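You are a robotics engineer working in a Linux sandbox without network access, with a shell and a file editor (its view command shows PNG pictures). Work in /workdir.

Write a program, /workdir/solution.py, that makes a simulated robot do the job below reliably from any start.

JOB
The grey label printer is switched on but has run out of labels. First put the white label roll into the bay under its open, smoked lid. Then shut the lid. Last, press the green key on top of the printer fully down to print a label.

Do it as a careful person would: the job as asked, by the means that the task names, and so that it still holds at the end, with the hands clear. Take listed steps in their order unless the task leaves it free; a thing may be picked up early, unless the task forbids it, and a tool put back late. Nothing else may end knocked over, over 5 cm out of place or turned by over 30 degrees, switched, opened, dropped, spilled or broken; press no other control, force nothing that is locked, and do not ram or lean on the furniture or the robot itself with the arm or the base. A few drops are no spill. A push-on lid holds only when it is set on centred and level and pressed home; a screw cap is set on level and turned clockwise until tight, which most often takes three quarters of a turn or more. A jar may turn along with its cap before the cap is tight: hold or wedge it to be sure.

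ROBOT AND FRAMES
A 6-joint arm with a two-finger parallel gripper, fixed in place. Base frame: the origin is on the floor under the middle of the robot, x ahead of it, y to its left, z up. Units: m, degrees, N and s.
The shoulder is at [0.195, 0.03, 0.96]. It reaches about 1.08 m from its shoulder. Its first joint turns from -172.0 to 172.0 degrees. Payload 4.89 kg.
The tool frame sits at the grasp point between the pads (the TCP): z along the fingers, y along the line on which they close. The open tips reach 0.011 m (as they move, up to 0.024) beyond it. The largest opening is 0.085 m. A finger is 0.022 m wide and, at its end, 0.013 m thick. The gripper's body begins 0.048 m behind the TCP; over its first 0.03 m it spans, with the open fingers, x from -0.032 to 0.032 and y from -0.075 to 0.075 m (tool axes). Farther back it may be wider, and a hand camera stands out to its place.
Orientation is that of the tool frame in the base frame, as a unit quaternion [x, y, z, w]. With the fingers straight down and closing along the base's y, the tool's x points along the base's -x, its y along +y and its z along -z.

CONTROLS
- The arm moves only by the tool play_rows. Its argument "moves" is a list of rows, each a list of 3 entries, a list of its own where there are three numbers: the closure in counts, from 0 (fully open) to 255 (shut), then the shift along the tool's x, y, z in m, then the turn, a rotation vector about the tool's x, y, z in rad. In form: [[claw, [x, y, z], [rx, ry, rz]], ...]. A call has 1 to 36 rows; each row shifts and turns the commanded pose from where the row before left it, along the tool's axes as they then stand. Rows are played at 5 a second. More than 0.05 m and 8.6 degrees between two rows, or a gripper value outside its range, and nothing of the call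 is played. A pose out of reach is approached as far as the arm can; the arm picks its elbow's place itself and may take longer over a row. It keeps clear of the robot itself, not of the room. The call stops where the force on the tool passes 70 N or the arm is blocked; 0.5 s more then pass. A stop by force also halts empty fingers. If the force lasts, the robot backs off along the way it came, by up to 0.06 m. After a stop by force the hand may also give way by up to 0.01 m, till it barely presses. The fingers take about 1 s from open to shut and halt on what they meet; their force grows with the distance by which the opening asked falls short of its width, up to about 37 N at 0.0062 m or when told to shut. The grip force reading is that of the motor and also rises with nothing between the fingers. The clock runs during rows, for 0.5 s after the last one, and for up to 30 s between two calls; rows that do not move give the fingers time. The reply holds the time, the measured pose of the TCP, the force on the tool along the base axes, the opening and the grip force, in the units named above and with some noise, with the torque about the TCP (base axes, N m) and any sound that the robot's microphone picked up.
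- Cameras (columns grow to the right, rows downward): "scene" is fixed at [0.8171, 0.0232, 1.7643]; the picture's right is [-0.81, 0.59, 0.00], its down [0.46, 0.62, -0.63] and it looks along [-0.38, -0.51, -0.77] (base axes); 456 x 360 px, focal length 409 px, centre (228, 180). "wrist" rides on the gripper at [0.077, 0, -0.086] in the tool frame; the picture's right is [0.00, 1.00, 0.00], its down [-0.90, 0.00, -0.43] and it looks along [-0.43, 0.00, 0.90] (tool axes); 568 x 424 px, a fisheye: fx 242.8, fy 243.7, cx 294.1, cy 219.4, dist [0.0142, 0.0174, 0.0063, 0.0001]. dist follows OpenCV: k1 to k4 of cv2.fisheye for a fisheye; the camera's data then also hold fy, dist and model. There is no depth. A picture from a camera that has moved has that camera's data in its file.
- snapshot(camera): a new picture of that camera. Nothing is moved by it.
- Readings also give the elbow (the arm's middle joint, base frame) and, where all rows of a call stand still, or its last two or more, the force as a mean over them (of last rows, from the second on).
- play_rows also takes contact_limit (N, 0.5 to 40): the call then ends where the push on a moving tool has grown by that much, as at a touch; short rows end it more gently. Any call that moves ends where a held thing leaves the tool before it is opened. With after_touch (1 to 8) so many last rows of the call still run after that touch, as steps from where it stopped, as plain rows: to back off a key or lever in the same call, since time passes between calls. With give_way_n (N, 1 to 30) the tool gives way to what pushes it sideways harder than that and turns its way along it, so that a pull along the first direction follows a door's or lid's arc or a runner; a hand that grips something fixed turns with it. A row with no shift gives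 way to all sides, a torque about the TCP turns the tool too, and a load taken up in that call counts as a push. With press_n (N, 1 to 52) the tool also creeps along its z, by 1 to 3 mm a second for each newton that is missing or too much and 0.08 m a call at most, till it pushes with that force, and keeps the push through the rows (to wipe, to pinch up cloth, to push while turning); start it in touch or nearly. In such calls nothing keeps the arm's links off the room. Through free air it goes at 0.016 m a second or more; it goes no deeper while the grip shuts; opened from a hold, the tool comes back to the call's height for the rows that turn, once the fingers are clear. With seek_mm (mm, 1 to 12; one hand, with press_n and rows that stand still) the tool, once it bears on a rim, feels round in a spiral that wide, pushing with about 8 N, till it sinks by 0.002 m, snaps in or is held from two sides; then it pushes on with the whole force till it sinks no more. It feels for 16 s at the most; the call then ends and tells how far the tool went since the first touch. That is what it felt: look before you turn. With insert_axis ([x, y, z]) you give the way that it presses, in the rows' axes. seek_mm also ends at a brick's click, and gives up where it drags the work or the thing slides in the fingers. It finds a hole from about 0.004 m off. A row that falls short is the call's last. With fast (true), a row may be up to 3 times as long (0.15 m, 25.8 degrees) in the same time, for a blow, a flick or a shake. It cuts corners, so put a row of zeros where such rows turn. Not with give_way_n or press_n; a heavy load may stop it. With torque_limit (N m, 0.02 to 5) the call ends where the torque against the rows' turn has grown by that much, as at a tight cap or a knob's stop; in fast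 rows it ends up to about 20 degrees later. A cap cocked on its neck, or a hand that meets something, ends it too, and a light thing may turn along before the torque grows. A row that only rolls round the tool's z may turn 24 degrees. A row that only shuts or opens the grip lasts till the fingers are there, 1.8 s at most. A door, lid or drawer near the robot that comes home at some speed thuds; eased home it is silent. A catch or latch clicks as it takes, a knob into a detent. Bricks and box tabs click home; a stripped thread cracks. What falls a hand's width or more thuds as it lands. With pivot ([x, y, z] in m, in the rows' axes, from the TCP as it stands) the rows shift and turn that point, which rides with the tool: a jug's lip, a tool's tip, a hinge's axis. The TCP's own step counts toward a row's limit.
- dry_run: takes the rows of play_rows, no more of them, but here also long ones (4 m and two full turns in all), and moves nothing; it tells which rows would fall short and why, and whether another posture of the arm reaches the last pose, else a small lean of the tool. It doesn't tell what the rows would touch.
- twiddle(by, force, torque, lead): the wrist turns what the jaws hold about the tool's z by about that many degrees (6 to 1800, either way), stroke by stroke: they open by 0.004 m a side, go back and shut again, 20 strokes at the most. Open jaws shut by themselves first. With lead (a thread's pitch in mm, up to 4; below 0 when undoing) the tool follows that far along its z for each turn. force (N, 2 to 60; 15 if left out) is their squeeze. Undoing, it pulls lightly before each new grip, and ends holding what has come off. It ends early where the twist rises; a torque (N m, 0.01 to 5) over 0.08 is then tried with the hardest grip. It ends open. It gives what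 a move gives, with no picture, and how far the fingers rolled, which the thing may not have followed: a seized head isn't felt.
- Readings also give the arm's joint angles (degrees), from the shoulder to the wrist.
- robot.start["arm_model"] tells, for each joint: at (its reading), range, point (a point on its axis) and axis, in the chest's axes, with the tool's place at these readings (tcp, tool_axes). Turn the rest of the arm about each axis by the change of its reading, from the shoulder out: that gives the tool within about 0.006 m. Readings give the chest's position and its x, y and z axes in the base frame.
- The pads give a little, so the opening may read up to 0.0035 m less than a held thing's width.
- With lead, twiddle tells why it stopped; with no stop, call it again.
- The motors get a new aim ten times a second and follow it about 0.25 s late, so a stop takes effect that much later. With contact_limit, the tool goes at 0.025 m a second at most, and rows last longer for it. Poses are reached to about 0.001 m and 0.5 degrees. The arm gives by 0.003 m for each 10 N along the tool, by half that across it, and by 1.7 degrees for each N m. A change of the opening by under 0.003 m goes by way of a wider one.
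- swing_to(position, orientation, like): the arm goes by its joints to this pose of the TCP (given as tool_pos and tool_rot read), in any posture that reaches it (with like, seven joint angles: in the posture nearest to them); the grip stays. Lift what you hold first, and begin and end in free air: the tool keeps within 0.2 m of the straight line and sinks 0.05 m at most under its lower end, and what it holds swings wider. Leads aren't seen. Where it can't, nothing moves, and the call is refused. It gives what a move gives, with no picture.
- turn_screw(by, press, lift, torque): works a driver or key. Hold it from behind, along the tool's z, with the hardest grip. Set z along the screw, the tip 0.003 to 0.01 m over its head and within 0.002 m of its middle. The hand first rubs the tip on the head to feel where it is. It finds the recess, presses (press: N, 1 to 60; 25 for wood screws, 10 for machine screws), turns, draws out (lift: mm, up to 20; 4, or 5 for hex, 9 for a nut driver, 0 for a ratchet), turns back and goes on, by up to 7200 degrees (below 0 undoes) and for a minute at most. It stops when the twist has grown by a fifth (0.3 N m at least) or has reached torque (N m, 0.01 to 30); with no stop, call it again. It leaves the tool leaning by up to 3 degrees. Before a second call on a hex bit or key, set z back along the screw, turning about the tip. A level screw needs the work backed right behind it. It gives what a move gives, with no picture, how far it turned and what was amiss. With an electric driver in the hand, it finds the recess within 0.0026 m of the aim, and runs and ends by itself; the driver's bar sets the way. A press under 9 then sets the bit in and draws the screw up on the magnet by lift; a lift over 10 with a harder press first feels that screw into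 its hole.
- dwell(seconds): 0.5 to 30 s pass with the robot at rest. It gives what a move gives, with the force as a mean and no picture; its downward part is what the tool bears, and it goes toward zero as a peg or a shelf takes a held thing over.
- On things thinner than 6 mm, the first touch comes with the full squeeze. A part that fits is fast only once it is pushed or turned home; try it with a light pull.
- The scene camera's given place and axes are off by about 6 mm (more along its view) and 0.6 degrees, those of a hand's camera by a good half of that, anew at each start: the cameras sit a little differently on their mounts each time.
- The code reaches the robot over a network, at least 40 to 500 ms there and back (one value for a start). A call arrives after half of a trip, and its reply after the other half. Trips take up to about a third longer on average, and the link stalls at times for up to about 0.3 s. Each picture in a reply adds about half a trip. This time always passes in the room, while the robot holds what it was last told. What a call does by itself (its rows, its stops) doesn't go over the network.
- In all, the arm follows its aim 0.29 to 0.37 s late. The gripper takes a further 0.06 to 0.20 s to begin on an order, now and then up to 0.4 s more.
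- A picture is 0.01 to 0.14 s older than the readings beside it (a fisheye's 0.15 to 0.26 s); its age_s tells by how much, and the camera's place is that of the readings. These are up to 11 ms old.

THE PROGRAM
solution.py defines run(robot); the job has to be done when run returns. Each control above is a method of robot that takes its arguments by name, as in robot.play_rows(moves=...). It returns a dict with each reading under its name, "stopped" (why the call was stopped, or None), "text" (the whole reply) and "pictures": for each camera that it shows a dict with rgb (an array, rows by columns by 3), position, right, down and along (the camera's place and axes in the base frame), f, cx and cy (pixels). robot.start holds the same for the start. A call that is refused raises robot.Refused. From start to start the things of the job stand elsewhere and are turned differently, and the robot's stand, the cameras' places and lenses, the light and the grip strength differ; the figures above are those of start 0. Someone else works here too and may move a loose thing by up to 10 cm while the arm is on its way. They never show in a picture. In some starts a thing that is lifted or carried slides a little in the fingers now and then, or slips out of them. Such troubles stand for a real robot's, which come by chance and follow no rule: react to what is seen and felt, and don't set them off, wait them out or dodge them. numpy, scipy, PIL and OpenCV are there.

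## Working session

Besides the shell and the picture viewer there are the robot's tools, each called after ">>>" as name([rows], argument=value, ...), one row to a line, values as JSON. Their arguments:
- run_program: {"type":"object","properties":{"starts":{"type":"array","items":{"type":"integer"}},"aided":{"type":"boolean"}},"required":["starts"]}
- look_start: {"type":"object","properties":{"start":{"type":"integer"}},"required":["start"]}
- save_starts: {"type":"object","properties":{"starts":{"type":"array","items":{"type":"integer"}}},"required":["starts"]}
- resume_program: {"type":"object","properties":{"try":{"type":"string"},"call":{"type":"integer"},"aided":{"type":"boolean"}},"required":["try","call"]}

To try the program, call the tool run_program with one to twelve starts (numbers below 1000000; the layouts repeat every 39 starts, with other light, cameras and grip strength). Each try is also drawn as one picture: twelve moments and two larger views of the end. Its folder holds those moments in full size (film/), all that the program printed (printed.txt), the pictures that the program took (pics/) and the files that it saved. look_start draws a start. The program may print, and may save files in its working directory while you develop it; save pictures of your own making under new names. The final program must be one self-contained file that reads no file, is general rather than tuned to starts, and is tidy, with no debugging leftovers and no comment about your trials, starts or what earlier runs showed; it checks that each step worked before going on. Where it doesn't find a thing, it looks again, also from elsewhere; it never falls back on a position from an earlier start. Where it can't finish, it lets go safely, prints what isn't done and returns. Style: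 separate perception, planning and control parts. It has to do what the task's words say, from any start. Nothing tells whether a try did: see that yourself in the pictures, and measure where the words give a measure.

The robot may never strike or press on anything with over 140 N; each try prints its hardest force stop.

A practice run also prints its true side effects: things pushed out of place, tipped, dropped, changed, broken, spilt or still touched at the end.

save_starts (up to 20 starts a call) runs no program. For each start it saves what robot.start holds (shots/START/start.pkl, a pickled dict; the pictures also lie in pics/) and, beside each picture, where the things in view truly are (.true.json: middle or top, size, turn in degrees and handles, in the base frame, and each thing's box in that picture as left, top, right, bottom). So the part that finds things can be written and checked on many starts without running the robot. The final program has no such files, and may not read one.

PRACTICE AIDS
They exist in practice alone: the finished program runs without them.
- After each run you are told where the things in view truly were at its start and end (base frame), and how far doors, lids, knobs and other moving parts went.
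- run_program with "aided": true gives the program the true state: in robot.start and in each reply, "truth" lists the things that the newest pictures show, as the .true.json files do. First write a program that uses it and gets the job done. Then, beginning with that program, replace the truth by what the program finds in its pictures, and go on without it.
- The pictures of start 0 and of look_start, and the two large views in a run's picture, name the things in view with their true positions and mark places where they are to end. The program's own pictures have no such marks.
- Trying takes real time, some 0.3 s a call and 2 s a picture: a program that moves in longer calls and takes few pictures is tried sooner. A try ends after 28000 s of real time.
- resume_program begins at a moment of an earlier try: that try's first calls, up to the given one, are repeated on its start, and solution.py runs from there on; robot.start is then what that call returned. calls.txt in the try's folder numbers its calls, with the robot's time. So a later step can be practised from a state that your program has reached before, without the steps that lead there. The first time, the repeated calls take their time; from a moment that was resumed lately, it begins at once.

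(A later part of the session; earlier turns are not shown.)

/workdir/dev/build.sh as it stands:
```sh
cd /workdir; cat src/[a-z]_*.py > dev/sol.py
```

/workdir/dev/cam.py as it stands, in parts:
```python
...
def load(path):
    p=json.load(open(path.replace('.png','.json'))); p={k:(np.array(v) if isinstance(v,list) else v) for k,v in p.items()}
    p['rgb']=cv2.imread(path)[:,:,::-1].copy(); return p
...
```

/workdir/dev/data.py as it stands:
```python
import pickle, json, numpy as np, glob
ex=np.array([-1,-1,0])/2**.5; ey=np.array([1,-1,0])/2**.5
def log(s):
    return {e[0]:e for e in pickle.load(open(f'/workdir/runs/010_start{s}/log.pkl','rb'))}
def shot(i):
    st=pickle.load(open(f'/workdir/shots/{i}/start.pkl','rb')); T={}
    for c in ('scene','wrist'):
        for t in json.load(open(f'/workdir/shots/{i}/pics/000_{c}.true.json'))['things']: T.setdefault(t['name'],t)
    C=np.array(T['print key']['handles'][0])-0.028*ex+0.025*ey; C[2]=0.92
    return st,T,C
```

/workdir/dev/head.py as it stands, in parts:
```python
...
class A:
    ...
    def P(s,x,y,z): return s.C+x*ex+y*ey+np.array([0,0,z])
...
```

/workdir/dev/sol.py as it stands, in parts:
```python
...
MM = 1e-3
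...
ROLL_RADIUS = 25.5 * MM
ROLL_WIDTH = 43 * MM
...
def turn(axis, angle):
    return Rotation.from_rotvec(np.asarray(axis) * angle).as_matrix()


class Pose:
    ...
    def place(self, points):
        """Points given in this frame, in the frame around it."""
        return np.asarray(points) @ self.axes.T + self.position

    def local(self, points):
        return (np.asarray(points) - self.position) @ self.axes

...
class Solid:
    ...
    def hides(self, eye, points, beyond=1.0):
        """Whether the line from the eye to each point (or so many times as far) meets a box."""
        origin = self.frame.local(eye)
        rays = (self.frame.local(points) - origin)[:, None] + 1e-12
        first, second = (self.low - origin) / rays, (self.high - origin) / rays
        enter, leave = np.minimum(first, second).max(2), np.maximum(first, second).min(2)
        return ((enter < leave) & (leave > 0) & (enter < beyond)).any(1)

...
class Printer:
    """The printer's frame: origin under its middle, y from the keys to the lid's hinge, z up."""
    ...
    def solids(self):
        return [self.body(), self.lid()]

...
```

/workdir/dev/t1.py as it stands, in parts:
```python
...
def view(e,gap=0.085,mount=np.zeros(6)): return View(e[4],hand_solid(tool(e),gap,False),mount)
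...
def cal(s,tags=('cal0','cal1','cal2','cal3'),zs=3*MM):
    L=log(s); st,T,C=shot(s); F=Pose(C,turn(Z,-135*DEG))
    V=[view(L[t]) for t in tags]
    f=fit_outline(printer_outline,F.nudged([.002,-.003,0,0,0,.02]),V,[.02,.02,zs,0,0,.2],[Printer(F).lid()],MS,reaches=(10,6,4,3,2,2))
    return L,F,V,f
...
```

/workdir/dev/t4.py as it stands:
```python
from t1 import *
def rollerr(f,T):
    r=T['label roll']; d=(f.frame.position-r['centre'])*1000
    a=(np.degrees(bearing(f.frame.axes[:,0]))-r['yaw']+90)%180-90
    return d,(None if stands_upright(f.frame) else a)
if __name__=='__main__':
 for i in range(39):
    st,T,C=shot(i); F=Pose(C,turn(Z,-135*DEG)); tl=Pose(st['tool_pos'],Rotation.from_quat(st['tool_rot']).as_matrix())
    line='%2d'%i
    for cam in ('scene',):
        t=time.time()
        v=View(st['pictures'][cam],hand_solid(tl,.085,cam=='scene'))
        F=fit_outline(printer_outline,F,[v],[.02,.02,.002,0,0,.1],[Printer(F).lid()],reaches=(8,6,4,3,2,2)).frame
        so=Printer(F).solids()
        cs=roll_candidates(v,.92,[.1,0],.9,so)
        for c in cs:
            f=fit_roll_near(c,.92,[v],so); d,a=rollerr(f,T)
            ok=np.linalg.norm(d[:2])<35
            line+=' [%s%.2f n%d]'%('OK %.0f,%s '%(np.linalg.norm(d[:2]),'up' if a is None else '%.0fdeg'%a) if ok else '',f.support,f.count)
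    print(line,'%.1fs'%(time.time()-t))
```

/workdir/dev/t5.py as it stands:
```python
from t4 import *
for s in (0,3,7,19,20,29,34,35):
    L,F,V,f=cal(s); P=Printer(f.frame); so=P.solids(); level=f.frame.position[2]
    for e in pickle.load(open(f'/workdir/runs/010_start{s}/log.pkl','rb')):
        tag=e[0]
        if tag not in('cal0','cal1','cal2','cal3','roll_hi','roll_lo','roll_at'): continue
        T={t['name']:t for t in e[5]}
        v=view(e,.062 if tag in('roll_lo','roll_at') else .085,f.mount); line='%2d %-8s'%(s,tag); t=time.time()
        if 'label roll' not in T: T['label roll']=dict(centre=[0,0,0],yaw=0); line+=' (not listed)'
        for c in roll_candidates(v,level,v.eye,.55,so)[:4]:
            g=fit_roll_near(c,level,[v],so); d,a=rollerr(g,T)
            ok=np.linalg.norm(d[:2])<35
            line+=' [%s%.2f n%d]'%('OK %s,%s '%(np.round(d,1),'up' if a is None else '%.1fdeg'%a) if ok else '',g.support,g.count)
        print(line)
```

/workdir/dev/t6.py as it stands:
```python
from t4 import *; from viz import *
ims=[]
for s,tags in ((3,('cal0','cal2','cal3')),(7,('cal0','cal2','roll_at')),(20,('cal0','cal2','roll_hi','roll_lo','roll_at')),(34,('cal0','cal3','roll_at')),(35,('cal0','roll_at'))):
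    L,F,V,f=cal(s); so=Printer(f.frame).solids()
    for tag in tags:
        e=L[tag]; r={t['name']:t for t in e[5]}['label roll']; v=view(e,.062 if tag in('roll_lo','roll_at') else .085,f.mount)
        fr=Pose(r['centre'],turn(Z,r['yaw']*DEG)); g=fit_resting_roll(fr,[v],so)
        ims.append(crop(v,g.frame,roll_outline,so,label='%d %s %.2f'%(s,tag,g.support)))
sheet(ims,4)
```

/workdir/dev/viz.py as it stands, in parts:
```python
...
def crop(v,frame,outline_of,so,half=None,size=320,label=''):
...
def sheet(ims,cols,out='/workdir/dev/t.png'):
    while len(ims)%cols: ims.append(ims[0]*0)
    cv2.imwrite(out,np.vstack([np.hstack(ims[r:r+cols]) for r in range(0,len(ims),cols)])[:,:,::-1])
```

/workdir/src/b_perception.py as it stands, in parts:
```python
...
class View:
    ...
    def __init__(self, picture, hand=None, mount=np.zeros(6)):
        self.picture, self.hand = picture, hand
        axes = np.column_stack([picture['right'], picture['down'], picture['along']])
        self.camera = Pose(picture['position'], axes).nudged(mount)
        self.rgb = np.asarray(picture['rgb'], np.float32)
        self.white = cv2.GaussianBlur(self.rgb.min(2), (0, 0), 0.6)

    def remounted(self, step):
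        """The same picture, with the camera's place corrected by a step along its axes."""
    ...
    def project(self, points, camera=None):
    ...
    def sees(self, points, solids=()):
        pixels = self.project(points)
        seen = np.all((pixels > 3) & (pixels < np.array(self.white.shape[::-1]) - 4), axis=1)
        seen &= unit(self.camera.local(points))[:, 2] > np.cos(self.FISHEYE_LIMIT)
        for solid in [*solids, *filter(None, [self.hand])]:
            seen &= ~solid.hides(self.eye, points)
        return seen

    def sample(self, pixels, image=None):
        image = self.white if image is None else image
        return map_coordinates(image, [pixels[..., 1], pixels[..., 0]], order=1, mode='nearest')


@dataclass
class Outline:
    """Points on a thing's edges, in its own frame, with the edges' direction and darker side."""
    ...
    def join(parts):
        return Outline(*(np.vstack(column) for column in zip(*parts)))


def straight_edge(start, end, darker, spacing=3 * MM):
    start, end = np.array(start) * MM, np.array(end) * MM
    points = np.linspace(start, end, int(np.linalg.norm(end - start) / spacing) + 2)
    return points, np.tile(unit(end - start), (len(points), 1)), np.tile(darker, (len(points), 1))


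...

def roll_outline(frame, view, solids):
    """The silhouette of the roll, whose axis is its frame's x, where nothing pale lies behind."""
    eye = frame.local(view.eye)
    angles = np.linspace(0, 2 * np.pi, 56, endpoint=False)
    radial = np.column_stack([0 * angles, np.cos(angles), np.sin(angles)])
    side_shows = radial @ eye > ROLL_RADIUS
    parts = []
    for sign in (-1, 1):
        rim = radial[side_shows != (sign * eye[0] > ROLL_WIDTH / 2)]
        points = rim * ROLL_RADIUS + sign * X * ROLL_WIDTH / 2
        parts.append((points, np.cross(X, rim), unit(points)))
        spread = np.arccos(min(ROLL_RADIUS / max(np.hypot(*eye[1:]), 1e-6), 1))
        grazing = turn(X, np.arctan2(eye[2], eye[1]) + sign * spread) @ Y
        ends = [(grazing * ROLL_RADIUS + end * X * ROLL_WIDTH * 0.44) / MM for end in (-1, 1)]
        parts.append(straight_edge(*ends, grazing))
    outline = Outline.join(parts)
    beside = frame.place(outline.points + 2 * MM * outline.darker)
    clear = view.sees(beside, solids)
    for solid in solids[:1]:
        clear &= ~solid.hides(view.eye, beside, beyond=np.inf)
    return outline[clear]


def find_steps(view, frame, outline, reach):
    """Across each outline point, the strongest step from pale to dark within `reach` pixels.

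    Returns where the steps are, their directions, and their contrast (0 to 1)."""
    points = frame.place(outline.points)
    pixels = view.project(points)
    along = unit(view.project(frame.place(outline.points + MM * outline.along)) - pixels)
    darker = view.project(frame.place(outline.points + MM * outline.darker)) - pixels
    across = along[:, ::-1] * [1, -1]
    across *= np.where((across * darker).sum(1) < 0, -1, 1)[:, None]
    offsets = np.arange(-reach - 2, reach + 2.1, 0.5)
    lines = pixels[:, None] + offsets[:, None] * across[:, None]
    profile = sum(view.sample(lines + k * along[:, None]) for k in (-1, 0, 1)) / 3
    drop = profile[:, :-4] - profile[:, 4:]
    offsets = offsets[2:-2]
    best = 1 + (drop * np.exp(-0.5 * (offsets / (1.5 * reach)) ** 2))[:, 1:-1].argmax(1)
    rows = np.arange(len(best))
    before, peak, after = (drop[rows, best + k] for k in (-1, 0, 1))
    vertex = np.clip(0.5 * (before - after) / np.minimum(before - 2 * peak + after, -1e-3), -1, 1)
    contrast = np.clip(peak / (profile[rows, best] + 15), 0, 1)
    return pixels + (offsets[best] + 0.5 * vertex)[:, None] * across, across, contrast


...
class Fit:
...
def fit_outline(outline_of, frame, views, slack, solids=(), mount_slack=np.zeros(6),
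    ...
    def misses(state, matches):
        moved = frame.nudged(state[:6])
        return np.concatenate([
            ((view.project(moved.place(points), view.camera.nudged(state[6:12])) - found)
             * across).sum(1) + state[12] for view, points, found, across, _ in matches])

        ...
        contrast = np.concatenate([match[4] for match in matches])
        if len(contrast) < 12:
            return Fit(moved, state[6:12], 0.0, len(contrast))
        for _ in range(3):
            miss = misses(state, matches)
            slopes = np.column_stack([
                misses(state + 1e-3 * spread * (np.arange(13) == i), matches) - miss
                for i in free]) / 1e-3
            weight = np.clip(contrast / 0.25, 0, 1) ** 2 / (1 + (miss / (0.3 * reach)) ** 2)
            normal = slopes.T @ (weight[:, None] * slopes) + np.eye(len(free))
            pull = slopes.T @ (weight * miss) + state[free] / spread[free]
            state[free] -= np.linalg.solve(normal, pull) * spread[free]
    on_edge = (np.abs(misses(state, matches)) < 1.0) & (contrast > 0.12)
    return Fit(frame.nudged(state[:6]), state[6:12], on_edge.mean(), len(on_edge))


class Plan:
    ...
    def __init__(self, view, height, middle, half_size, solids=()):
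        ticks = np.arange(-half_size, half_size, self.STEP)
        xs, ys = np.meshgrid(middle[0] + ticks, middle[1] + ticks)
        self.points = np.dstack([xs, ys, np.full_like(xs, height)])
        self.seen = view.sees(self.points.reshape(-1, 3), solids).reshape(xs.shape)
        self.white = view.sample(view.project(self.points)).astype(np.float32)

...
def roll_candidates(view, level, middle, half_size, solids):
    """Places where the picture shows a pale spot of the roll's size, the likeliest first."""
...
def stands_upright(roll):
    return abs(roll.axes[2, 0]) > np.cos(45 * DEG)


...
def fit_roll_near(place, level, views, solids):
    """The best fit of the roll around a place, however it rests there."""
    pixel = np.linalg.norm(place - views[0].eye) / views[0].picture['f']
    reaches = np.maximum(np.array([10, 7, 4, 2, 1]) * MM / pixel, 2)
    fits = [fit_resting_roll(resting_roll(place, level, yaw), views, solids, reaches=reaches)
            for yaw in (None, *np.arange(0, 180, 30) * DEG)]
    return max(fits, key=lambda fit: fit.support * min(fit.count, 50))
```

View /workdir/dev/t.png

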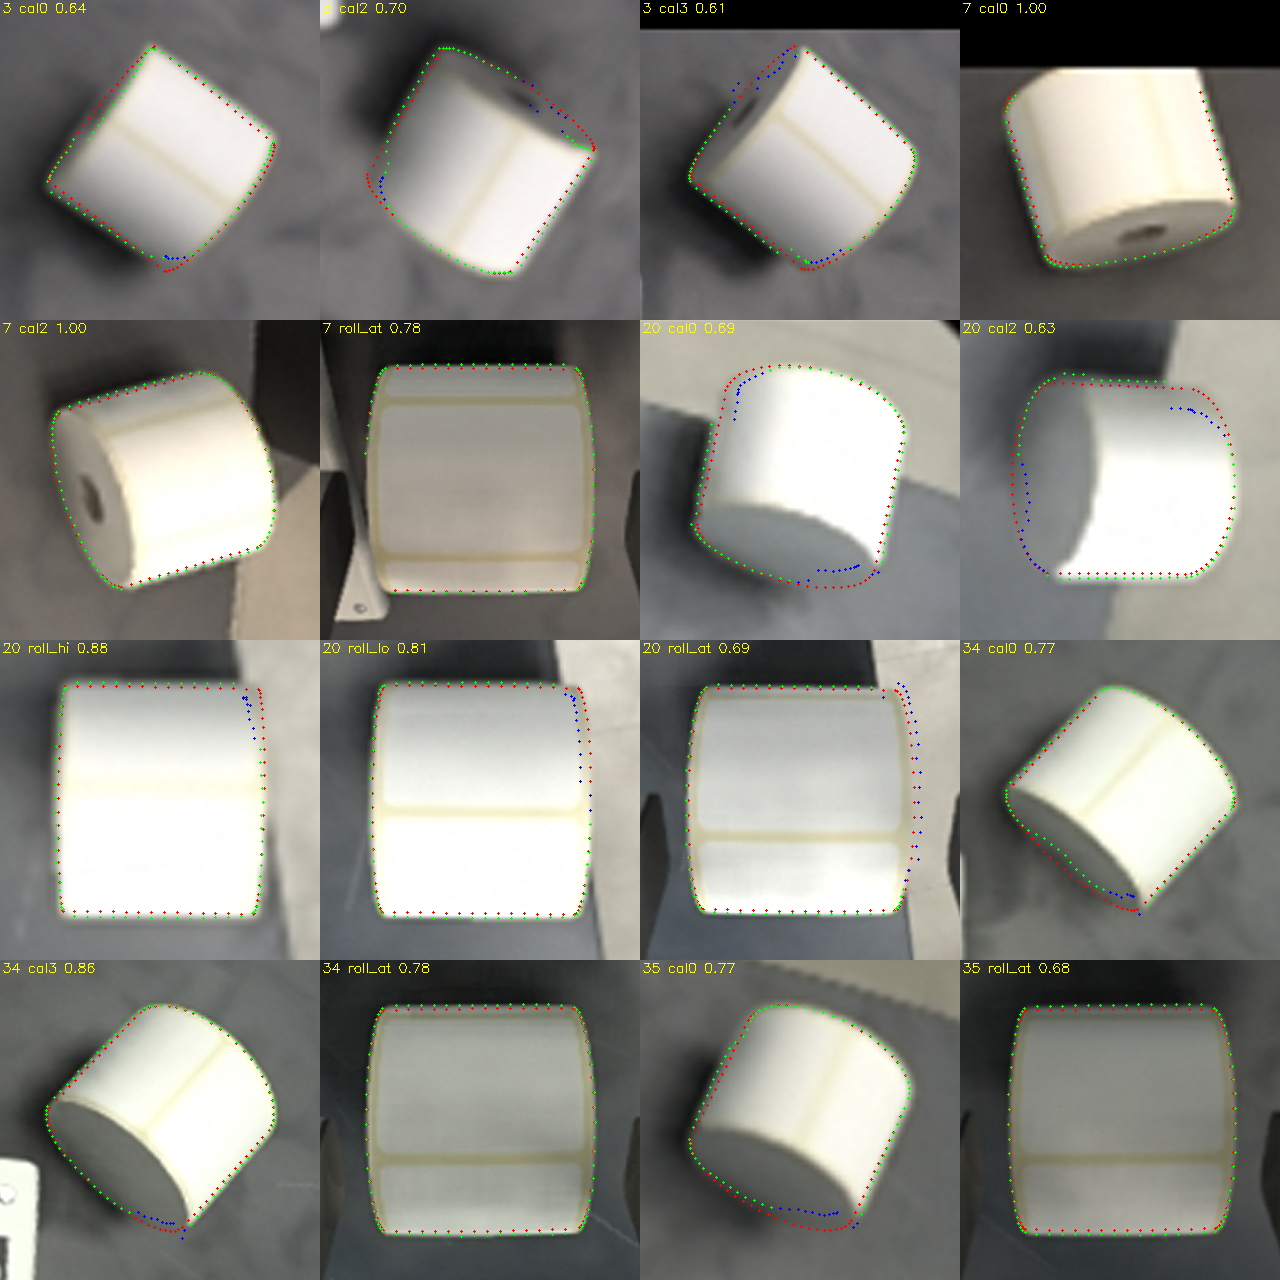

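```bash
cd /workdir; python - <<'E'
s=open('src/b_perception.py').read()
a=s.index('def roll_outline'); b=s.index('def find_steps')
s=s[:a]+'''def roll_outline(frame, view, solids):
    """The border of the roll's lit face: its curved side where it lies, else its upper end.

    Stretches that have the printer's pale body (the first solid) behind them are left out."""
    eye = frame.local(view.eye)
    angles = np.linspace(0, 2 * np.pi, 56, endpoint=False)
    radial = np.column_stack([0 * angles, np.cos(angles), np.sin(angles)])
    end = X * ROLL_WIDTH / 2
    if stands_upright(frame):
        parts = [(radial * ROLL_RADIUS + np.sign(eye[0]) * end, np.cross(X, radial), radial)]
    else:
        rim = radial[radial @ eye > ROLL_RADIUS]
        spread = np.arccos(min(ROLL_RADIUS / np.hypot(*eye[1:]), 1))
        parts = []
        for sign in (-1, 1):
            grazing = turn(X, np.arctan2(eye[2], eye[1]) + sign * spread) @ Y
            line = [(grazing * ROLL_RADIUS + share * end) / MM for share in (-0.88, 0.88)]
            parts += [(rim * ROLL_RADIUS + sign * end, np.cross(X, rim), 0 * rim + sign * X),
                      straight_edge(*line, grazing)]
    outline = Outline.join(parts)
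    beside = frame.place(outline.points + 2 * MM * outline.darker)
    clear = view.sees(beside, solids)
    for solid in solids[:1]:
        clear &= ~solid.hides(view.eye, beside, beyond=np.inf)
    return outline[clear]


'''+s[b:]
s=s.replace("""        self.white = cv2.GaussianBlur(self.rgb.min(2), (0, 0), 0.6)
""","""        self.white = cv2.GaussianBlur(self.rgb.min(2), (0, 0), 0.6)
        self.red = cv2.GaussianBlur(self.rgb[..., 0], (0, 0), 0.6)
""")
s=s.replace("""    def sample(self, pixels, image=None):
        image = self.white if image is None else image
        return map_coordinates(image, [pixels[..., 1], pixels[..., 0]], order=1, mode='nearest')
""","""
def sample(image, pixels):
    return map_coordinates(image, [pixels[..., 1], pixels[..., 0]], order=1, mode='nearest')
""")
s=s.replace("view.sample(lines + k * along[:, None])","sample(view.red, lines + k * along[:, None])")
s=s.replace("view.sample(view.project(self.points)).astype(np.float32)","sample(view.white, view.project(self.points))")
s=s.replace("(np.abs(misses(state, matches)) < 1.0)","(np.abs(misses(state, matches)) < 1.2)")
open('src/b_perception.py','w').write(s)
E
sh dev/build.sh; cd dev; python t1.py | head -8; python t5.py; python t6.py
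```

```text
0 err [-0.06 -0.69 -0.87] yaw 0.12 mount [4.74 2.83 0.13] [0.11 0.11 0.24] sup 1.00 774 0.5s
3 err [ 0.25  0.09 -0.38] yaw -0.09 mount [3.89 2.89 3.45] [ 0.18 -0.22  0.06] sup 1.00 851 0.4s
7 err [-0.1  -0.31 -1.51] yaw -0.00 mount [-0.96  0.11  7.31] [-0.26  0.41  0.14] sup 0.99 872 0.5s
19 err [ 0.2  -1.11 -0.84] yaw -0.17 mount [ 1.86 -1.28 -4.55] [-0.55  0.03  0.27] sup 1.00 770 0.5s
20 err [ 0.84  0.24 -0.41] yaw 0.24 mount [-2.49  1.09  3.24] [-0.1   0.23 -0.11] sup 0.99 793 0.5s
29 err [ 1.06 -0.26 -1.13] yaw 0.05 mount [-1.44  0.29 -0.09] [0.2  0.35 0.72] sup 0.99 747 0.4s
34 err [ 0.31 -1.08  0.11] yaw 0.27 mount [-2.57 -0.68  5.72] [ 0.14 -0.    0.06] sup 0.99 839 0.5s
35 err [0.71 1.28 0.79] yaw 0.04 mount [-4.18  0.1   1.8 ] [-0.1   0.09 -0.05] sup 0.99 748 0.4s
 0 cal0     [OK [-0.2  2.7 -0.3],1.3deg 0.93 n80] [0.73 n82] [0.55 n82] [1.00 n31]
 0 cal1     [0.76 n82] [0.59 n82] [0.61 n56] [0.50 n82]
 0 cal2     [OK [-1.2  1.3 -0.4],1.4deg 0.90 n80] [0.55 n56] [1.00 n24] [0.94 n34]
 0 cal3     [OK [ 1.2  3.4 -0.2],1.2deg 0.92 n71] [0.52 n56] [0.49 n47] [0.33 n63]
 0 roll_hi  [OK [-1.5  1.5 -0.3],0.1deg 1.00 n82] [0.81 n32] [0.45 n56] [0.41 n56]
 0 roll_lo  [OK [-1.   0.5 -0. ],0.2deg 1.00 n80] [1.00 n21] [0.19 n47] [0.30 n80]
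 0 roll_at  [OK [-1.   0.7  0.4],0.5deg 1.00 n69] [0.40 n48] [0.41 n59] [0.00 n38]
 3 cal0     [OK [-0.  -0.4  0.2],-1.1deg 0.89 n82] [0.85 n82] [1.00 n31] [0.56 n82]
 3 cal1     [0.57 n82] [0.95 n41] [0.41 n82] [0.36 n56]
 3 cal2     [OK [ 0.3 -0.1  0.2],0.2deg 0.80 n80] [0.52 n56] [0.45 n56] [0.36 n64]
 3 cal3     [OK [0.3 0.  0.4],0.2deg 0.80 n80] [0.50 n46] [0.54 n56] [1.00 n28]
 3 roll_hi  [OK [-0.3 -0.2  0.2],-0.3deg 1.00 n82] [0.80 n45] [0.35 n82] [0.72 n29]
 3 roll_lo  [OK [-0.4 -0.2  0.6],-0.4deg 1.00 n80] [0.47 n49] [0.26 n78] [0.20 n80]
 3 roll_at  [OK [-0.1  0.1  1. ],-0.4deg 0.95 n78] [0.22 n50] [0.49 n49] [0.26 n78]
 7 cal0     [OK [-0.7  1.5 -0.9],-0.5deg 0.86 n58] [0.76 n82] [0.56 n82] [1.00 n31]
 7 cal1     [OK [-0.5  1.2 -0.9],-0.1deg 0.89 n80] [0.65 n82] [0.40 n80] [0.32 n82]
 7 cal2     [OK [-0.7  1.5 -0.8],-0.6deg 0.88 n82] [0.50 n56] [0.45 n80] [1.00 n25]
 7 cal3     [0.52 n56] [0.40 n48] [0.51 n47] [0.96 n27]
 7 roll_hi  [OK [-0.3  0.9 -0.9],-0.1deg 1.00 n82] [0.50 n56] [0.75 n32] [0.63 n35]
 7 roll_lo  [OK [-0.8  1.2 -0.7],-0.4deg 1.00 n80] [0.70 n40] [0.41 n54] [0.33 n60]
 7 roll_at  [OK [-2.9  3.8 -0.2],0.9deg 0.50 n60] [0.00 n5] [0.58 n38] [0.26 n76]
 7 roll_hi  [OK [-0.6  0.3 -1.9],0.1deg 1.00 n82] [0.57 n82] [0.55 n84] [0.48 n56]
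 7 roll_lo  [OK [-0.2  0.1 -1.6],0.1deg 0.99 n80] [0.51 n41] [0.61 n31] [0.20 n56]
 7 roll_at  [OK [-0.6 -0.4 -0.6],-1.3deg 0.79 n63] [0.15 n47] [0.56 n36] [0.31 n55]
19 cal0     [OK [-1.1  0.2 -0.3],-0.1deg 0.95 n61] [0.76 n82] [0.55 n82] [1.00 n31]
19 cal1     [OK [-1.5  0.  -0.2],-0.7deg 0.91 n80] [0.73 n82] [0.66 n82] [0.98 n41]
19 cal2     [0.52 n56] [0.38 n82] [0.51 n82] [1.00 n25]
19 cal3     [0.52 n56] [0.37 n49] [0.54 n37] [0.93 n28]
19 roll_hi  [OK [-1.8  0.7 -0.3],-1.4deg 0.98 n82] [0.57 n80] [0.54 n82] [0.42 n67]
19 roll_lo  [OK [-1.5  0.5  0.1],-1.0deg 0.92 n74] [0.31 n68] [0.34 n82] [0.26 n42]
19 roll_at  [OK [-1.3  0.8  0.4],-0.7deg 0.88 n64] [0.18 n62] [0.43 n47] [0.02 n43]
20 cal0     [0.67 n82] [OK [-1.6  0.8  0.2],-1.6deg 0.77 n82] [0.39 n82] [0.50 n82]
20 cal1     [0.62 n82] [0.35 n82] [0.97 n29] [0.60 n82]
20 cal2     [OK [-2.   0.   0.2],-2.2deg 0.78 n82] [0.34 n56] [0.44 n80] [1.00 n26]
20 cal3     [0.50 n56] [0.38 n56] [0.93 n27] [0.57 n56]
20 roll_hi  [OK [-1.   0.1  0.2],-0.9deg 0.87 n82] [0.52 n56] [0.54 n56] [0.70 n33]
20 roll_lo  [OK [-1.1 -0.6  0.6],-0.7deg 0.84 n80] [0.43 n53] [0.71 n49] [0.26 n78]
20 roll_at  [OK [-1.8 -0.8  1.6],-0.5deg 0.69 n78] [0.33 n76] [0.55 n42] [0.32 n69]
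29 cal0     [OK [-0.6 -1.  -0.6],-0.4deg 1.00 n59] [0.72 n82] [0.55 n82] [1.00 n30]
29 cal1     [OK [-0.5 -0.6 -0.4],-0.4deg 1.00 n80] [0.59 n82] [0.60 n82] [0.95 n41]
29 cal2     [0.50 n56] [0.48 n82] [0.27 n56] [1.00 n26]
29 cal3     [0.55 n56] [0.35 n43] [0.93 n28] [0.45 n49]
29 roll_hi  [OK [-0.8 -0.1 -0.4],-0.9deg 0.80 n80] [0.48 n82] [0.32 n82] [0.39 n82]
29 roll_lo  [OK [-0.9 -0.3  0.2],-0.5deg 0.68 n80] [0.29 n56] [0.33 n82] [0.46 n80]
29 roll_at  [OK [-0.6 -1.   0.2],-0.3deg 0.68 n78] [0.31 n80] [0.29 n82] [0.56 n55]
34 cal0     [OK [-1.6  0.3  0.6],0.5deg 0.99 n82] [0.73 n82] [0.66 n82] [1.00 n30]
34 cal1     [0.68 n82] [0.57 n82] [0.38 n82] [0.43 n82]
34 cal2     [OK [-1.8  0.3  0.7],0.4deg 0.96 n82] [0.54 n56] [0.43 n82] [1.00 n16]
34 cal3     [OK [-1.6  0.5  1. ],0.5deg 0.96 n80] [0.52 n56] [0.34 n56] [0.92 n26]
34 roll_hi  [OK [-1.1  0.4  0.6],0.6deg 1.00 n82] [0.55 n84] [0.57 n44] [0.45 n58]
34 roll_lo  [OK [-1.   0.4  0.9],0.8deg 1.00 n78] [0.72 n40] [0.28 n78] [0.26 n78]
34 roll_at  [OK [-1.3  0.4  1.2],0.8deg 0.88 n76] [0.63 n38] [0.30 n76] [0.26 n78]
35 cal0     [OK [ 0.3 -0.9  1.3],-0.8deg 0.95 n82] [0.73 n82] [0.56 n82] [1.00 n30]
35 cal1     [0.59 n82] [0.57 n82] [0.37 n82] [0.36 n56]
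35 cal2     [OK [ 0.1 -1.3  1.3],-0.8deg 0.94 n82] [0.52 n56] [0.50 n82] [1.00 n25]
35 cal3     [0.55 n56] [0.30 n82] [0.93 n27] [0.48 n46]
35 roll_hi  [OK [ 0.4 -1.4  1.3],0.4deg 1.00 n82] [0.44 n84] [0.74 n31] [0.51 n80]
35 roll_lo  [OK [ 0.2 -1.1  1.7],0.4deg 1.00 n80] [0.00 n0] [0.26 n80] [0.30 n80]
35 roll_at  [OK [ 0.  -1.1  2. ],0.5deg 0.65 n78] [0.29 n76] [0.45 n51] [0.29 n78]
```

View /workdir/dev/t.png

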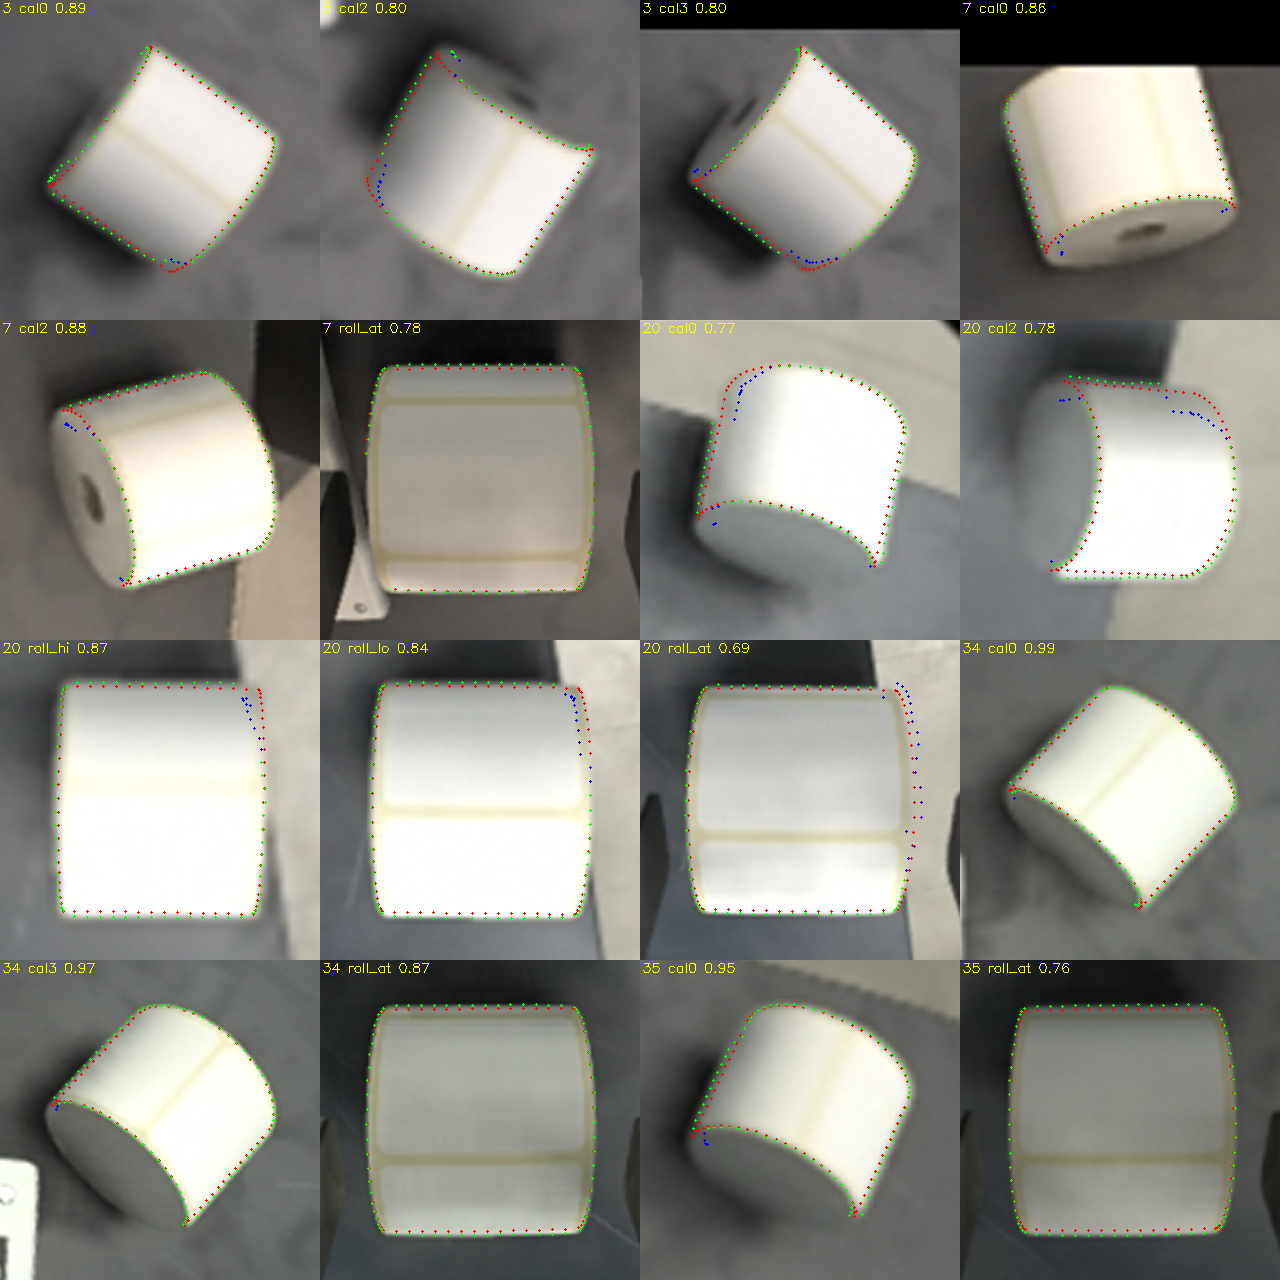

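```bash
cd /workdir; python - <<'E'
s=open('src/b_perception.py').read()
a=s.index("    offsets = np.arange(-reach - 2"); b=s.index('@dataclass\nclass Fit')
s=s[:a]+'''    offsets = np.arange(-reach - 3, reach + 3.1, 0.5)
    lines = pixels[:, None] + offsets[:, None] * across[:, None]
    profile = sum(sample(view.red, lines + k * along[:, None]) for k in (-1, 0, 1)) / 3
    drop, offsets = profile[:, 2:-6] - profile[:, 6:-2], offsets[4:-4]
    best = 1 + (drop * np.exp(-0.5 * (offsets / (1.5 * reach)) ** 2))[:, 1:-1].argmax(1)
    rows = np.arange(len(best))
    before, peak, after = (drop[rows, best + k] for k in (-1, 0, 1))
    vertex = np.clip(0.5 * (before - after) / np.minimum(before - 2 * peak + after, -1e-3), -1, 1)
    pale, dark = profile[rows, best], profile[rows, best + 8]
    contrast = np.clip((pale - dark) / (pale + 15), 0, 1)
    return pixels + (offsets[best] + 0.5 * vertex)[:, None] * across, across, contrast


'''+s[b:]
s=s.replace("contrast / 0.25","contrast / 0.3")
s+='''

def roll_colour(roll, view):
    """The median colour of the roll's upper side in a picture."""
    xs, ys = np.meshgrid(*[np.linspace(-12, 12, 5) * MM] * 2)
    top = roll.position + np.column_stack([xs.ravel(), ys.ravel(), np.full(25, 22 * MM)])
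    pixels = view.project(top)
    return np.array([np.median(sample(view.rgb[..., k], pixels)) for k in range(3)])
'''
open('src/b_perception.py','w').write(s)
E
sh dev/build.sh; cd dev; python t1.py | head -8
cat > t7.py <<'E'
from t4 import *; from viz import *
ims=[]
for s in (0,3,7,19,20,29,34,35):
    L,F,V,f=cal(s); P=Printer(f.frame); so=P.solids(); level=f.frame.position[2]; line='%2d '%s
    for e in pickle.load(open(f'/workdir/runs/010_start{s}/log.pkl','rb')):
        tag=e[0]
        if tag not in('cal0','cal1','cal2','cal3','roll_hi','roll_lo','roll_at'): continue
        T={t['name']:t for t in e[5]}
        v=view(e,.062 if tag in('roll_lo','roll_at') else .085,f.mount)
        if 'label roll' not in T: T['label roll']=dict(centre=[0,0,0],yaw=0)
        for c in roll_candidates(v,level,v.eye,.55,so)[:3]:
            g=fit_roll_near(c,level,[v],so); d,a=rollerr(g,T)
            ok=np.linalg.norm(d[:2])<35; col=roll_colour(g.frame,v); sat=1-col.min()/col.max()
            if ok: line+=' %s %.2f s%.2f%s'%(tag,g.support,sat,'' if a is not None and abs(a)<3 and np.linalg.norm(d)<4.5 else ' BAD')
            if (ok and g.support<.8) or (not ok and g.support>.72 and g.count>45): ims.append(crop(v,g.frame,roll_outline,so,size=240,label='%d %s %.2f n%d s%.2f %s'%(s,tag,g.support,g.count,sat,ok)))
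    print(line)
sheet(ims[:36],6)
E
python t7.py
```

```text
0 err [-0.03 -0.69 -0.96] yaw 0.09 mount [4.71 2.81 0.23] [0.11 0.1  0.26] sup 1.00 746 0.4s
3 err [ 0.25  0.09 -0.38] yaw -0.08 mount [3.89 2.89 3.45] [ 0.18 -0.22  0.06] sup 1.00 851 0.4s
7 err [-0.1  -0.31 -1.51] yaw -0.00 mount [-0.96  0.12  7.32] [-0.26  0.41  0.14] sup 0.99 872 0.5s
19 err [ 0.2  -1.11 -0.84] yaw -0.17 mount [ 1.86 -1.28 -4.55] [-0.55  0.03  0.27] sup 1.00 770 0.5s
20 err [ 0.84  0.24 -0.41] yaw 0.24 mount [-2.49  1.09  3.24] [-0.1   0.23 -0.11] sup 0.99 793 0.5s
29 err [ 1.06 -0.26 -1.13] yaw 0.05 mount [-1.44  0.29 -0.1 ] [0.2  0.35 0.72] sup 0.99 747 0.4s
34 err [ 0.31 -1.08  0.11] yaw 0.27 mount [-2.57 -0.68  5.72] [ 0.14 -0.    0.06] sup 0.99 839 0.5s
35 err [0.71 1.28 0.79] yaw 0.04 mount [-4.18  0.1   1.8 ] [-0.1   0.09 -0.05] sup 0.99 748 0.5s
 0  cal0 0.91 s0.00 cal2 0.90 s0.00 cal3 0.90 s0.00 roll_hi 1.00 s0.01 roll_lo 1.00 s0.02 roll_at 1.00 s0.02
 3  cal0 0.90 s0.03 cal2 0.82 s0.04 cal3 0.84 s0.03 roll_hi 1.00 s0.04 roll_lo 1.00 s0.04 roll_at 0.95 s0.05
 7  cal0 0.86 s0.09 cal1 0.89 s0.12 cal2 0.89 s0.02 roll_hi 1.00 s0.08 roll_lo 1.00 s0.13 roll_at 0.52 s0.12 BAD roll_hi 1.00 s0.10 roll_lo 0.99 s0.13 roll_at 0.79 s0.13
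19  cal0 0.95 s0.00 cal1 0.91 s0.02 roll_hi 0.98 s0.02 roll_lo 0.92 s0.02 roll_at 0.89 s0.04
20  cal0 0.80 s0.00 cal2 0.79 s0.00 roll_hi 0.88 s0.00 roll_lo 0.85 s0.00 roll_at 0.71 s0.03
29  cal0 1.00 s0.00 cal1 1.00 s0.01 roll_hi 0.81 s0.00 roll_lo 0.86 s0.00 roll_at 0.90 s0.01
34  cal0 0.98 s0.05 cal2 0.94 s0.05 cal3 0.96 s0.03 roll_hi 1.00 s0.05 roll_lo 1.00 s0.05 roll_at 0.88 s0.06
35  cal0 0.95 s0.06 cal2 0.94 s0.04 roll_hi 1.00 s0.06 roll_lo 1.00 s0.06 roll_at 0.65 s0.06
```

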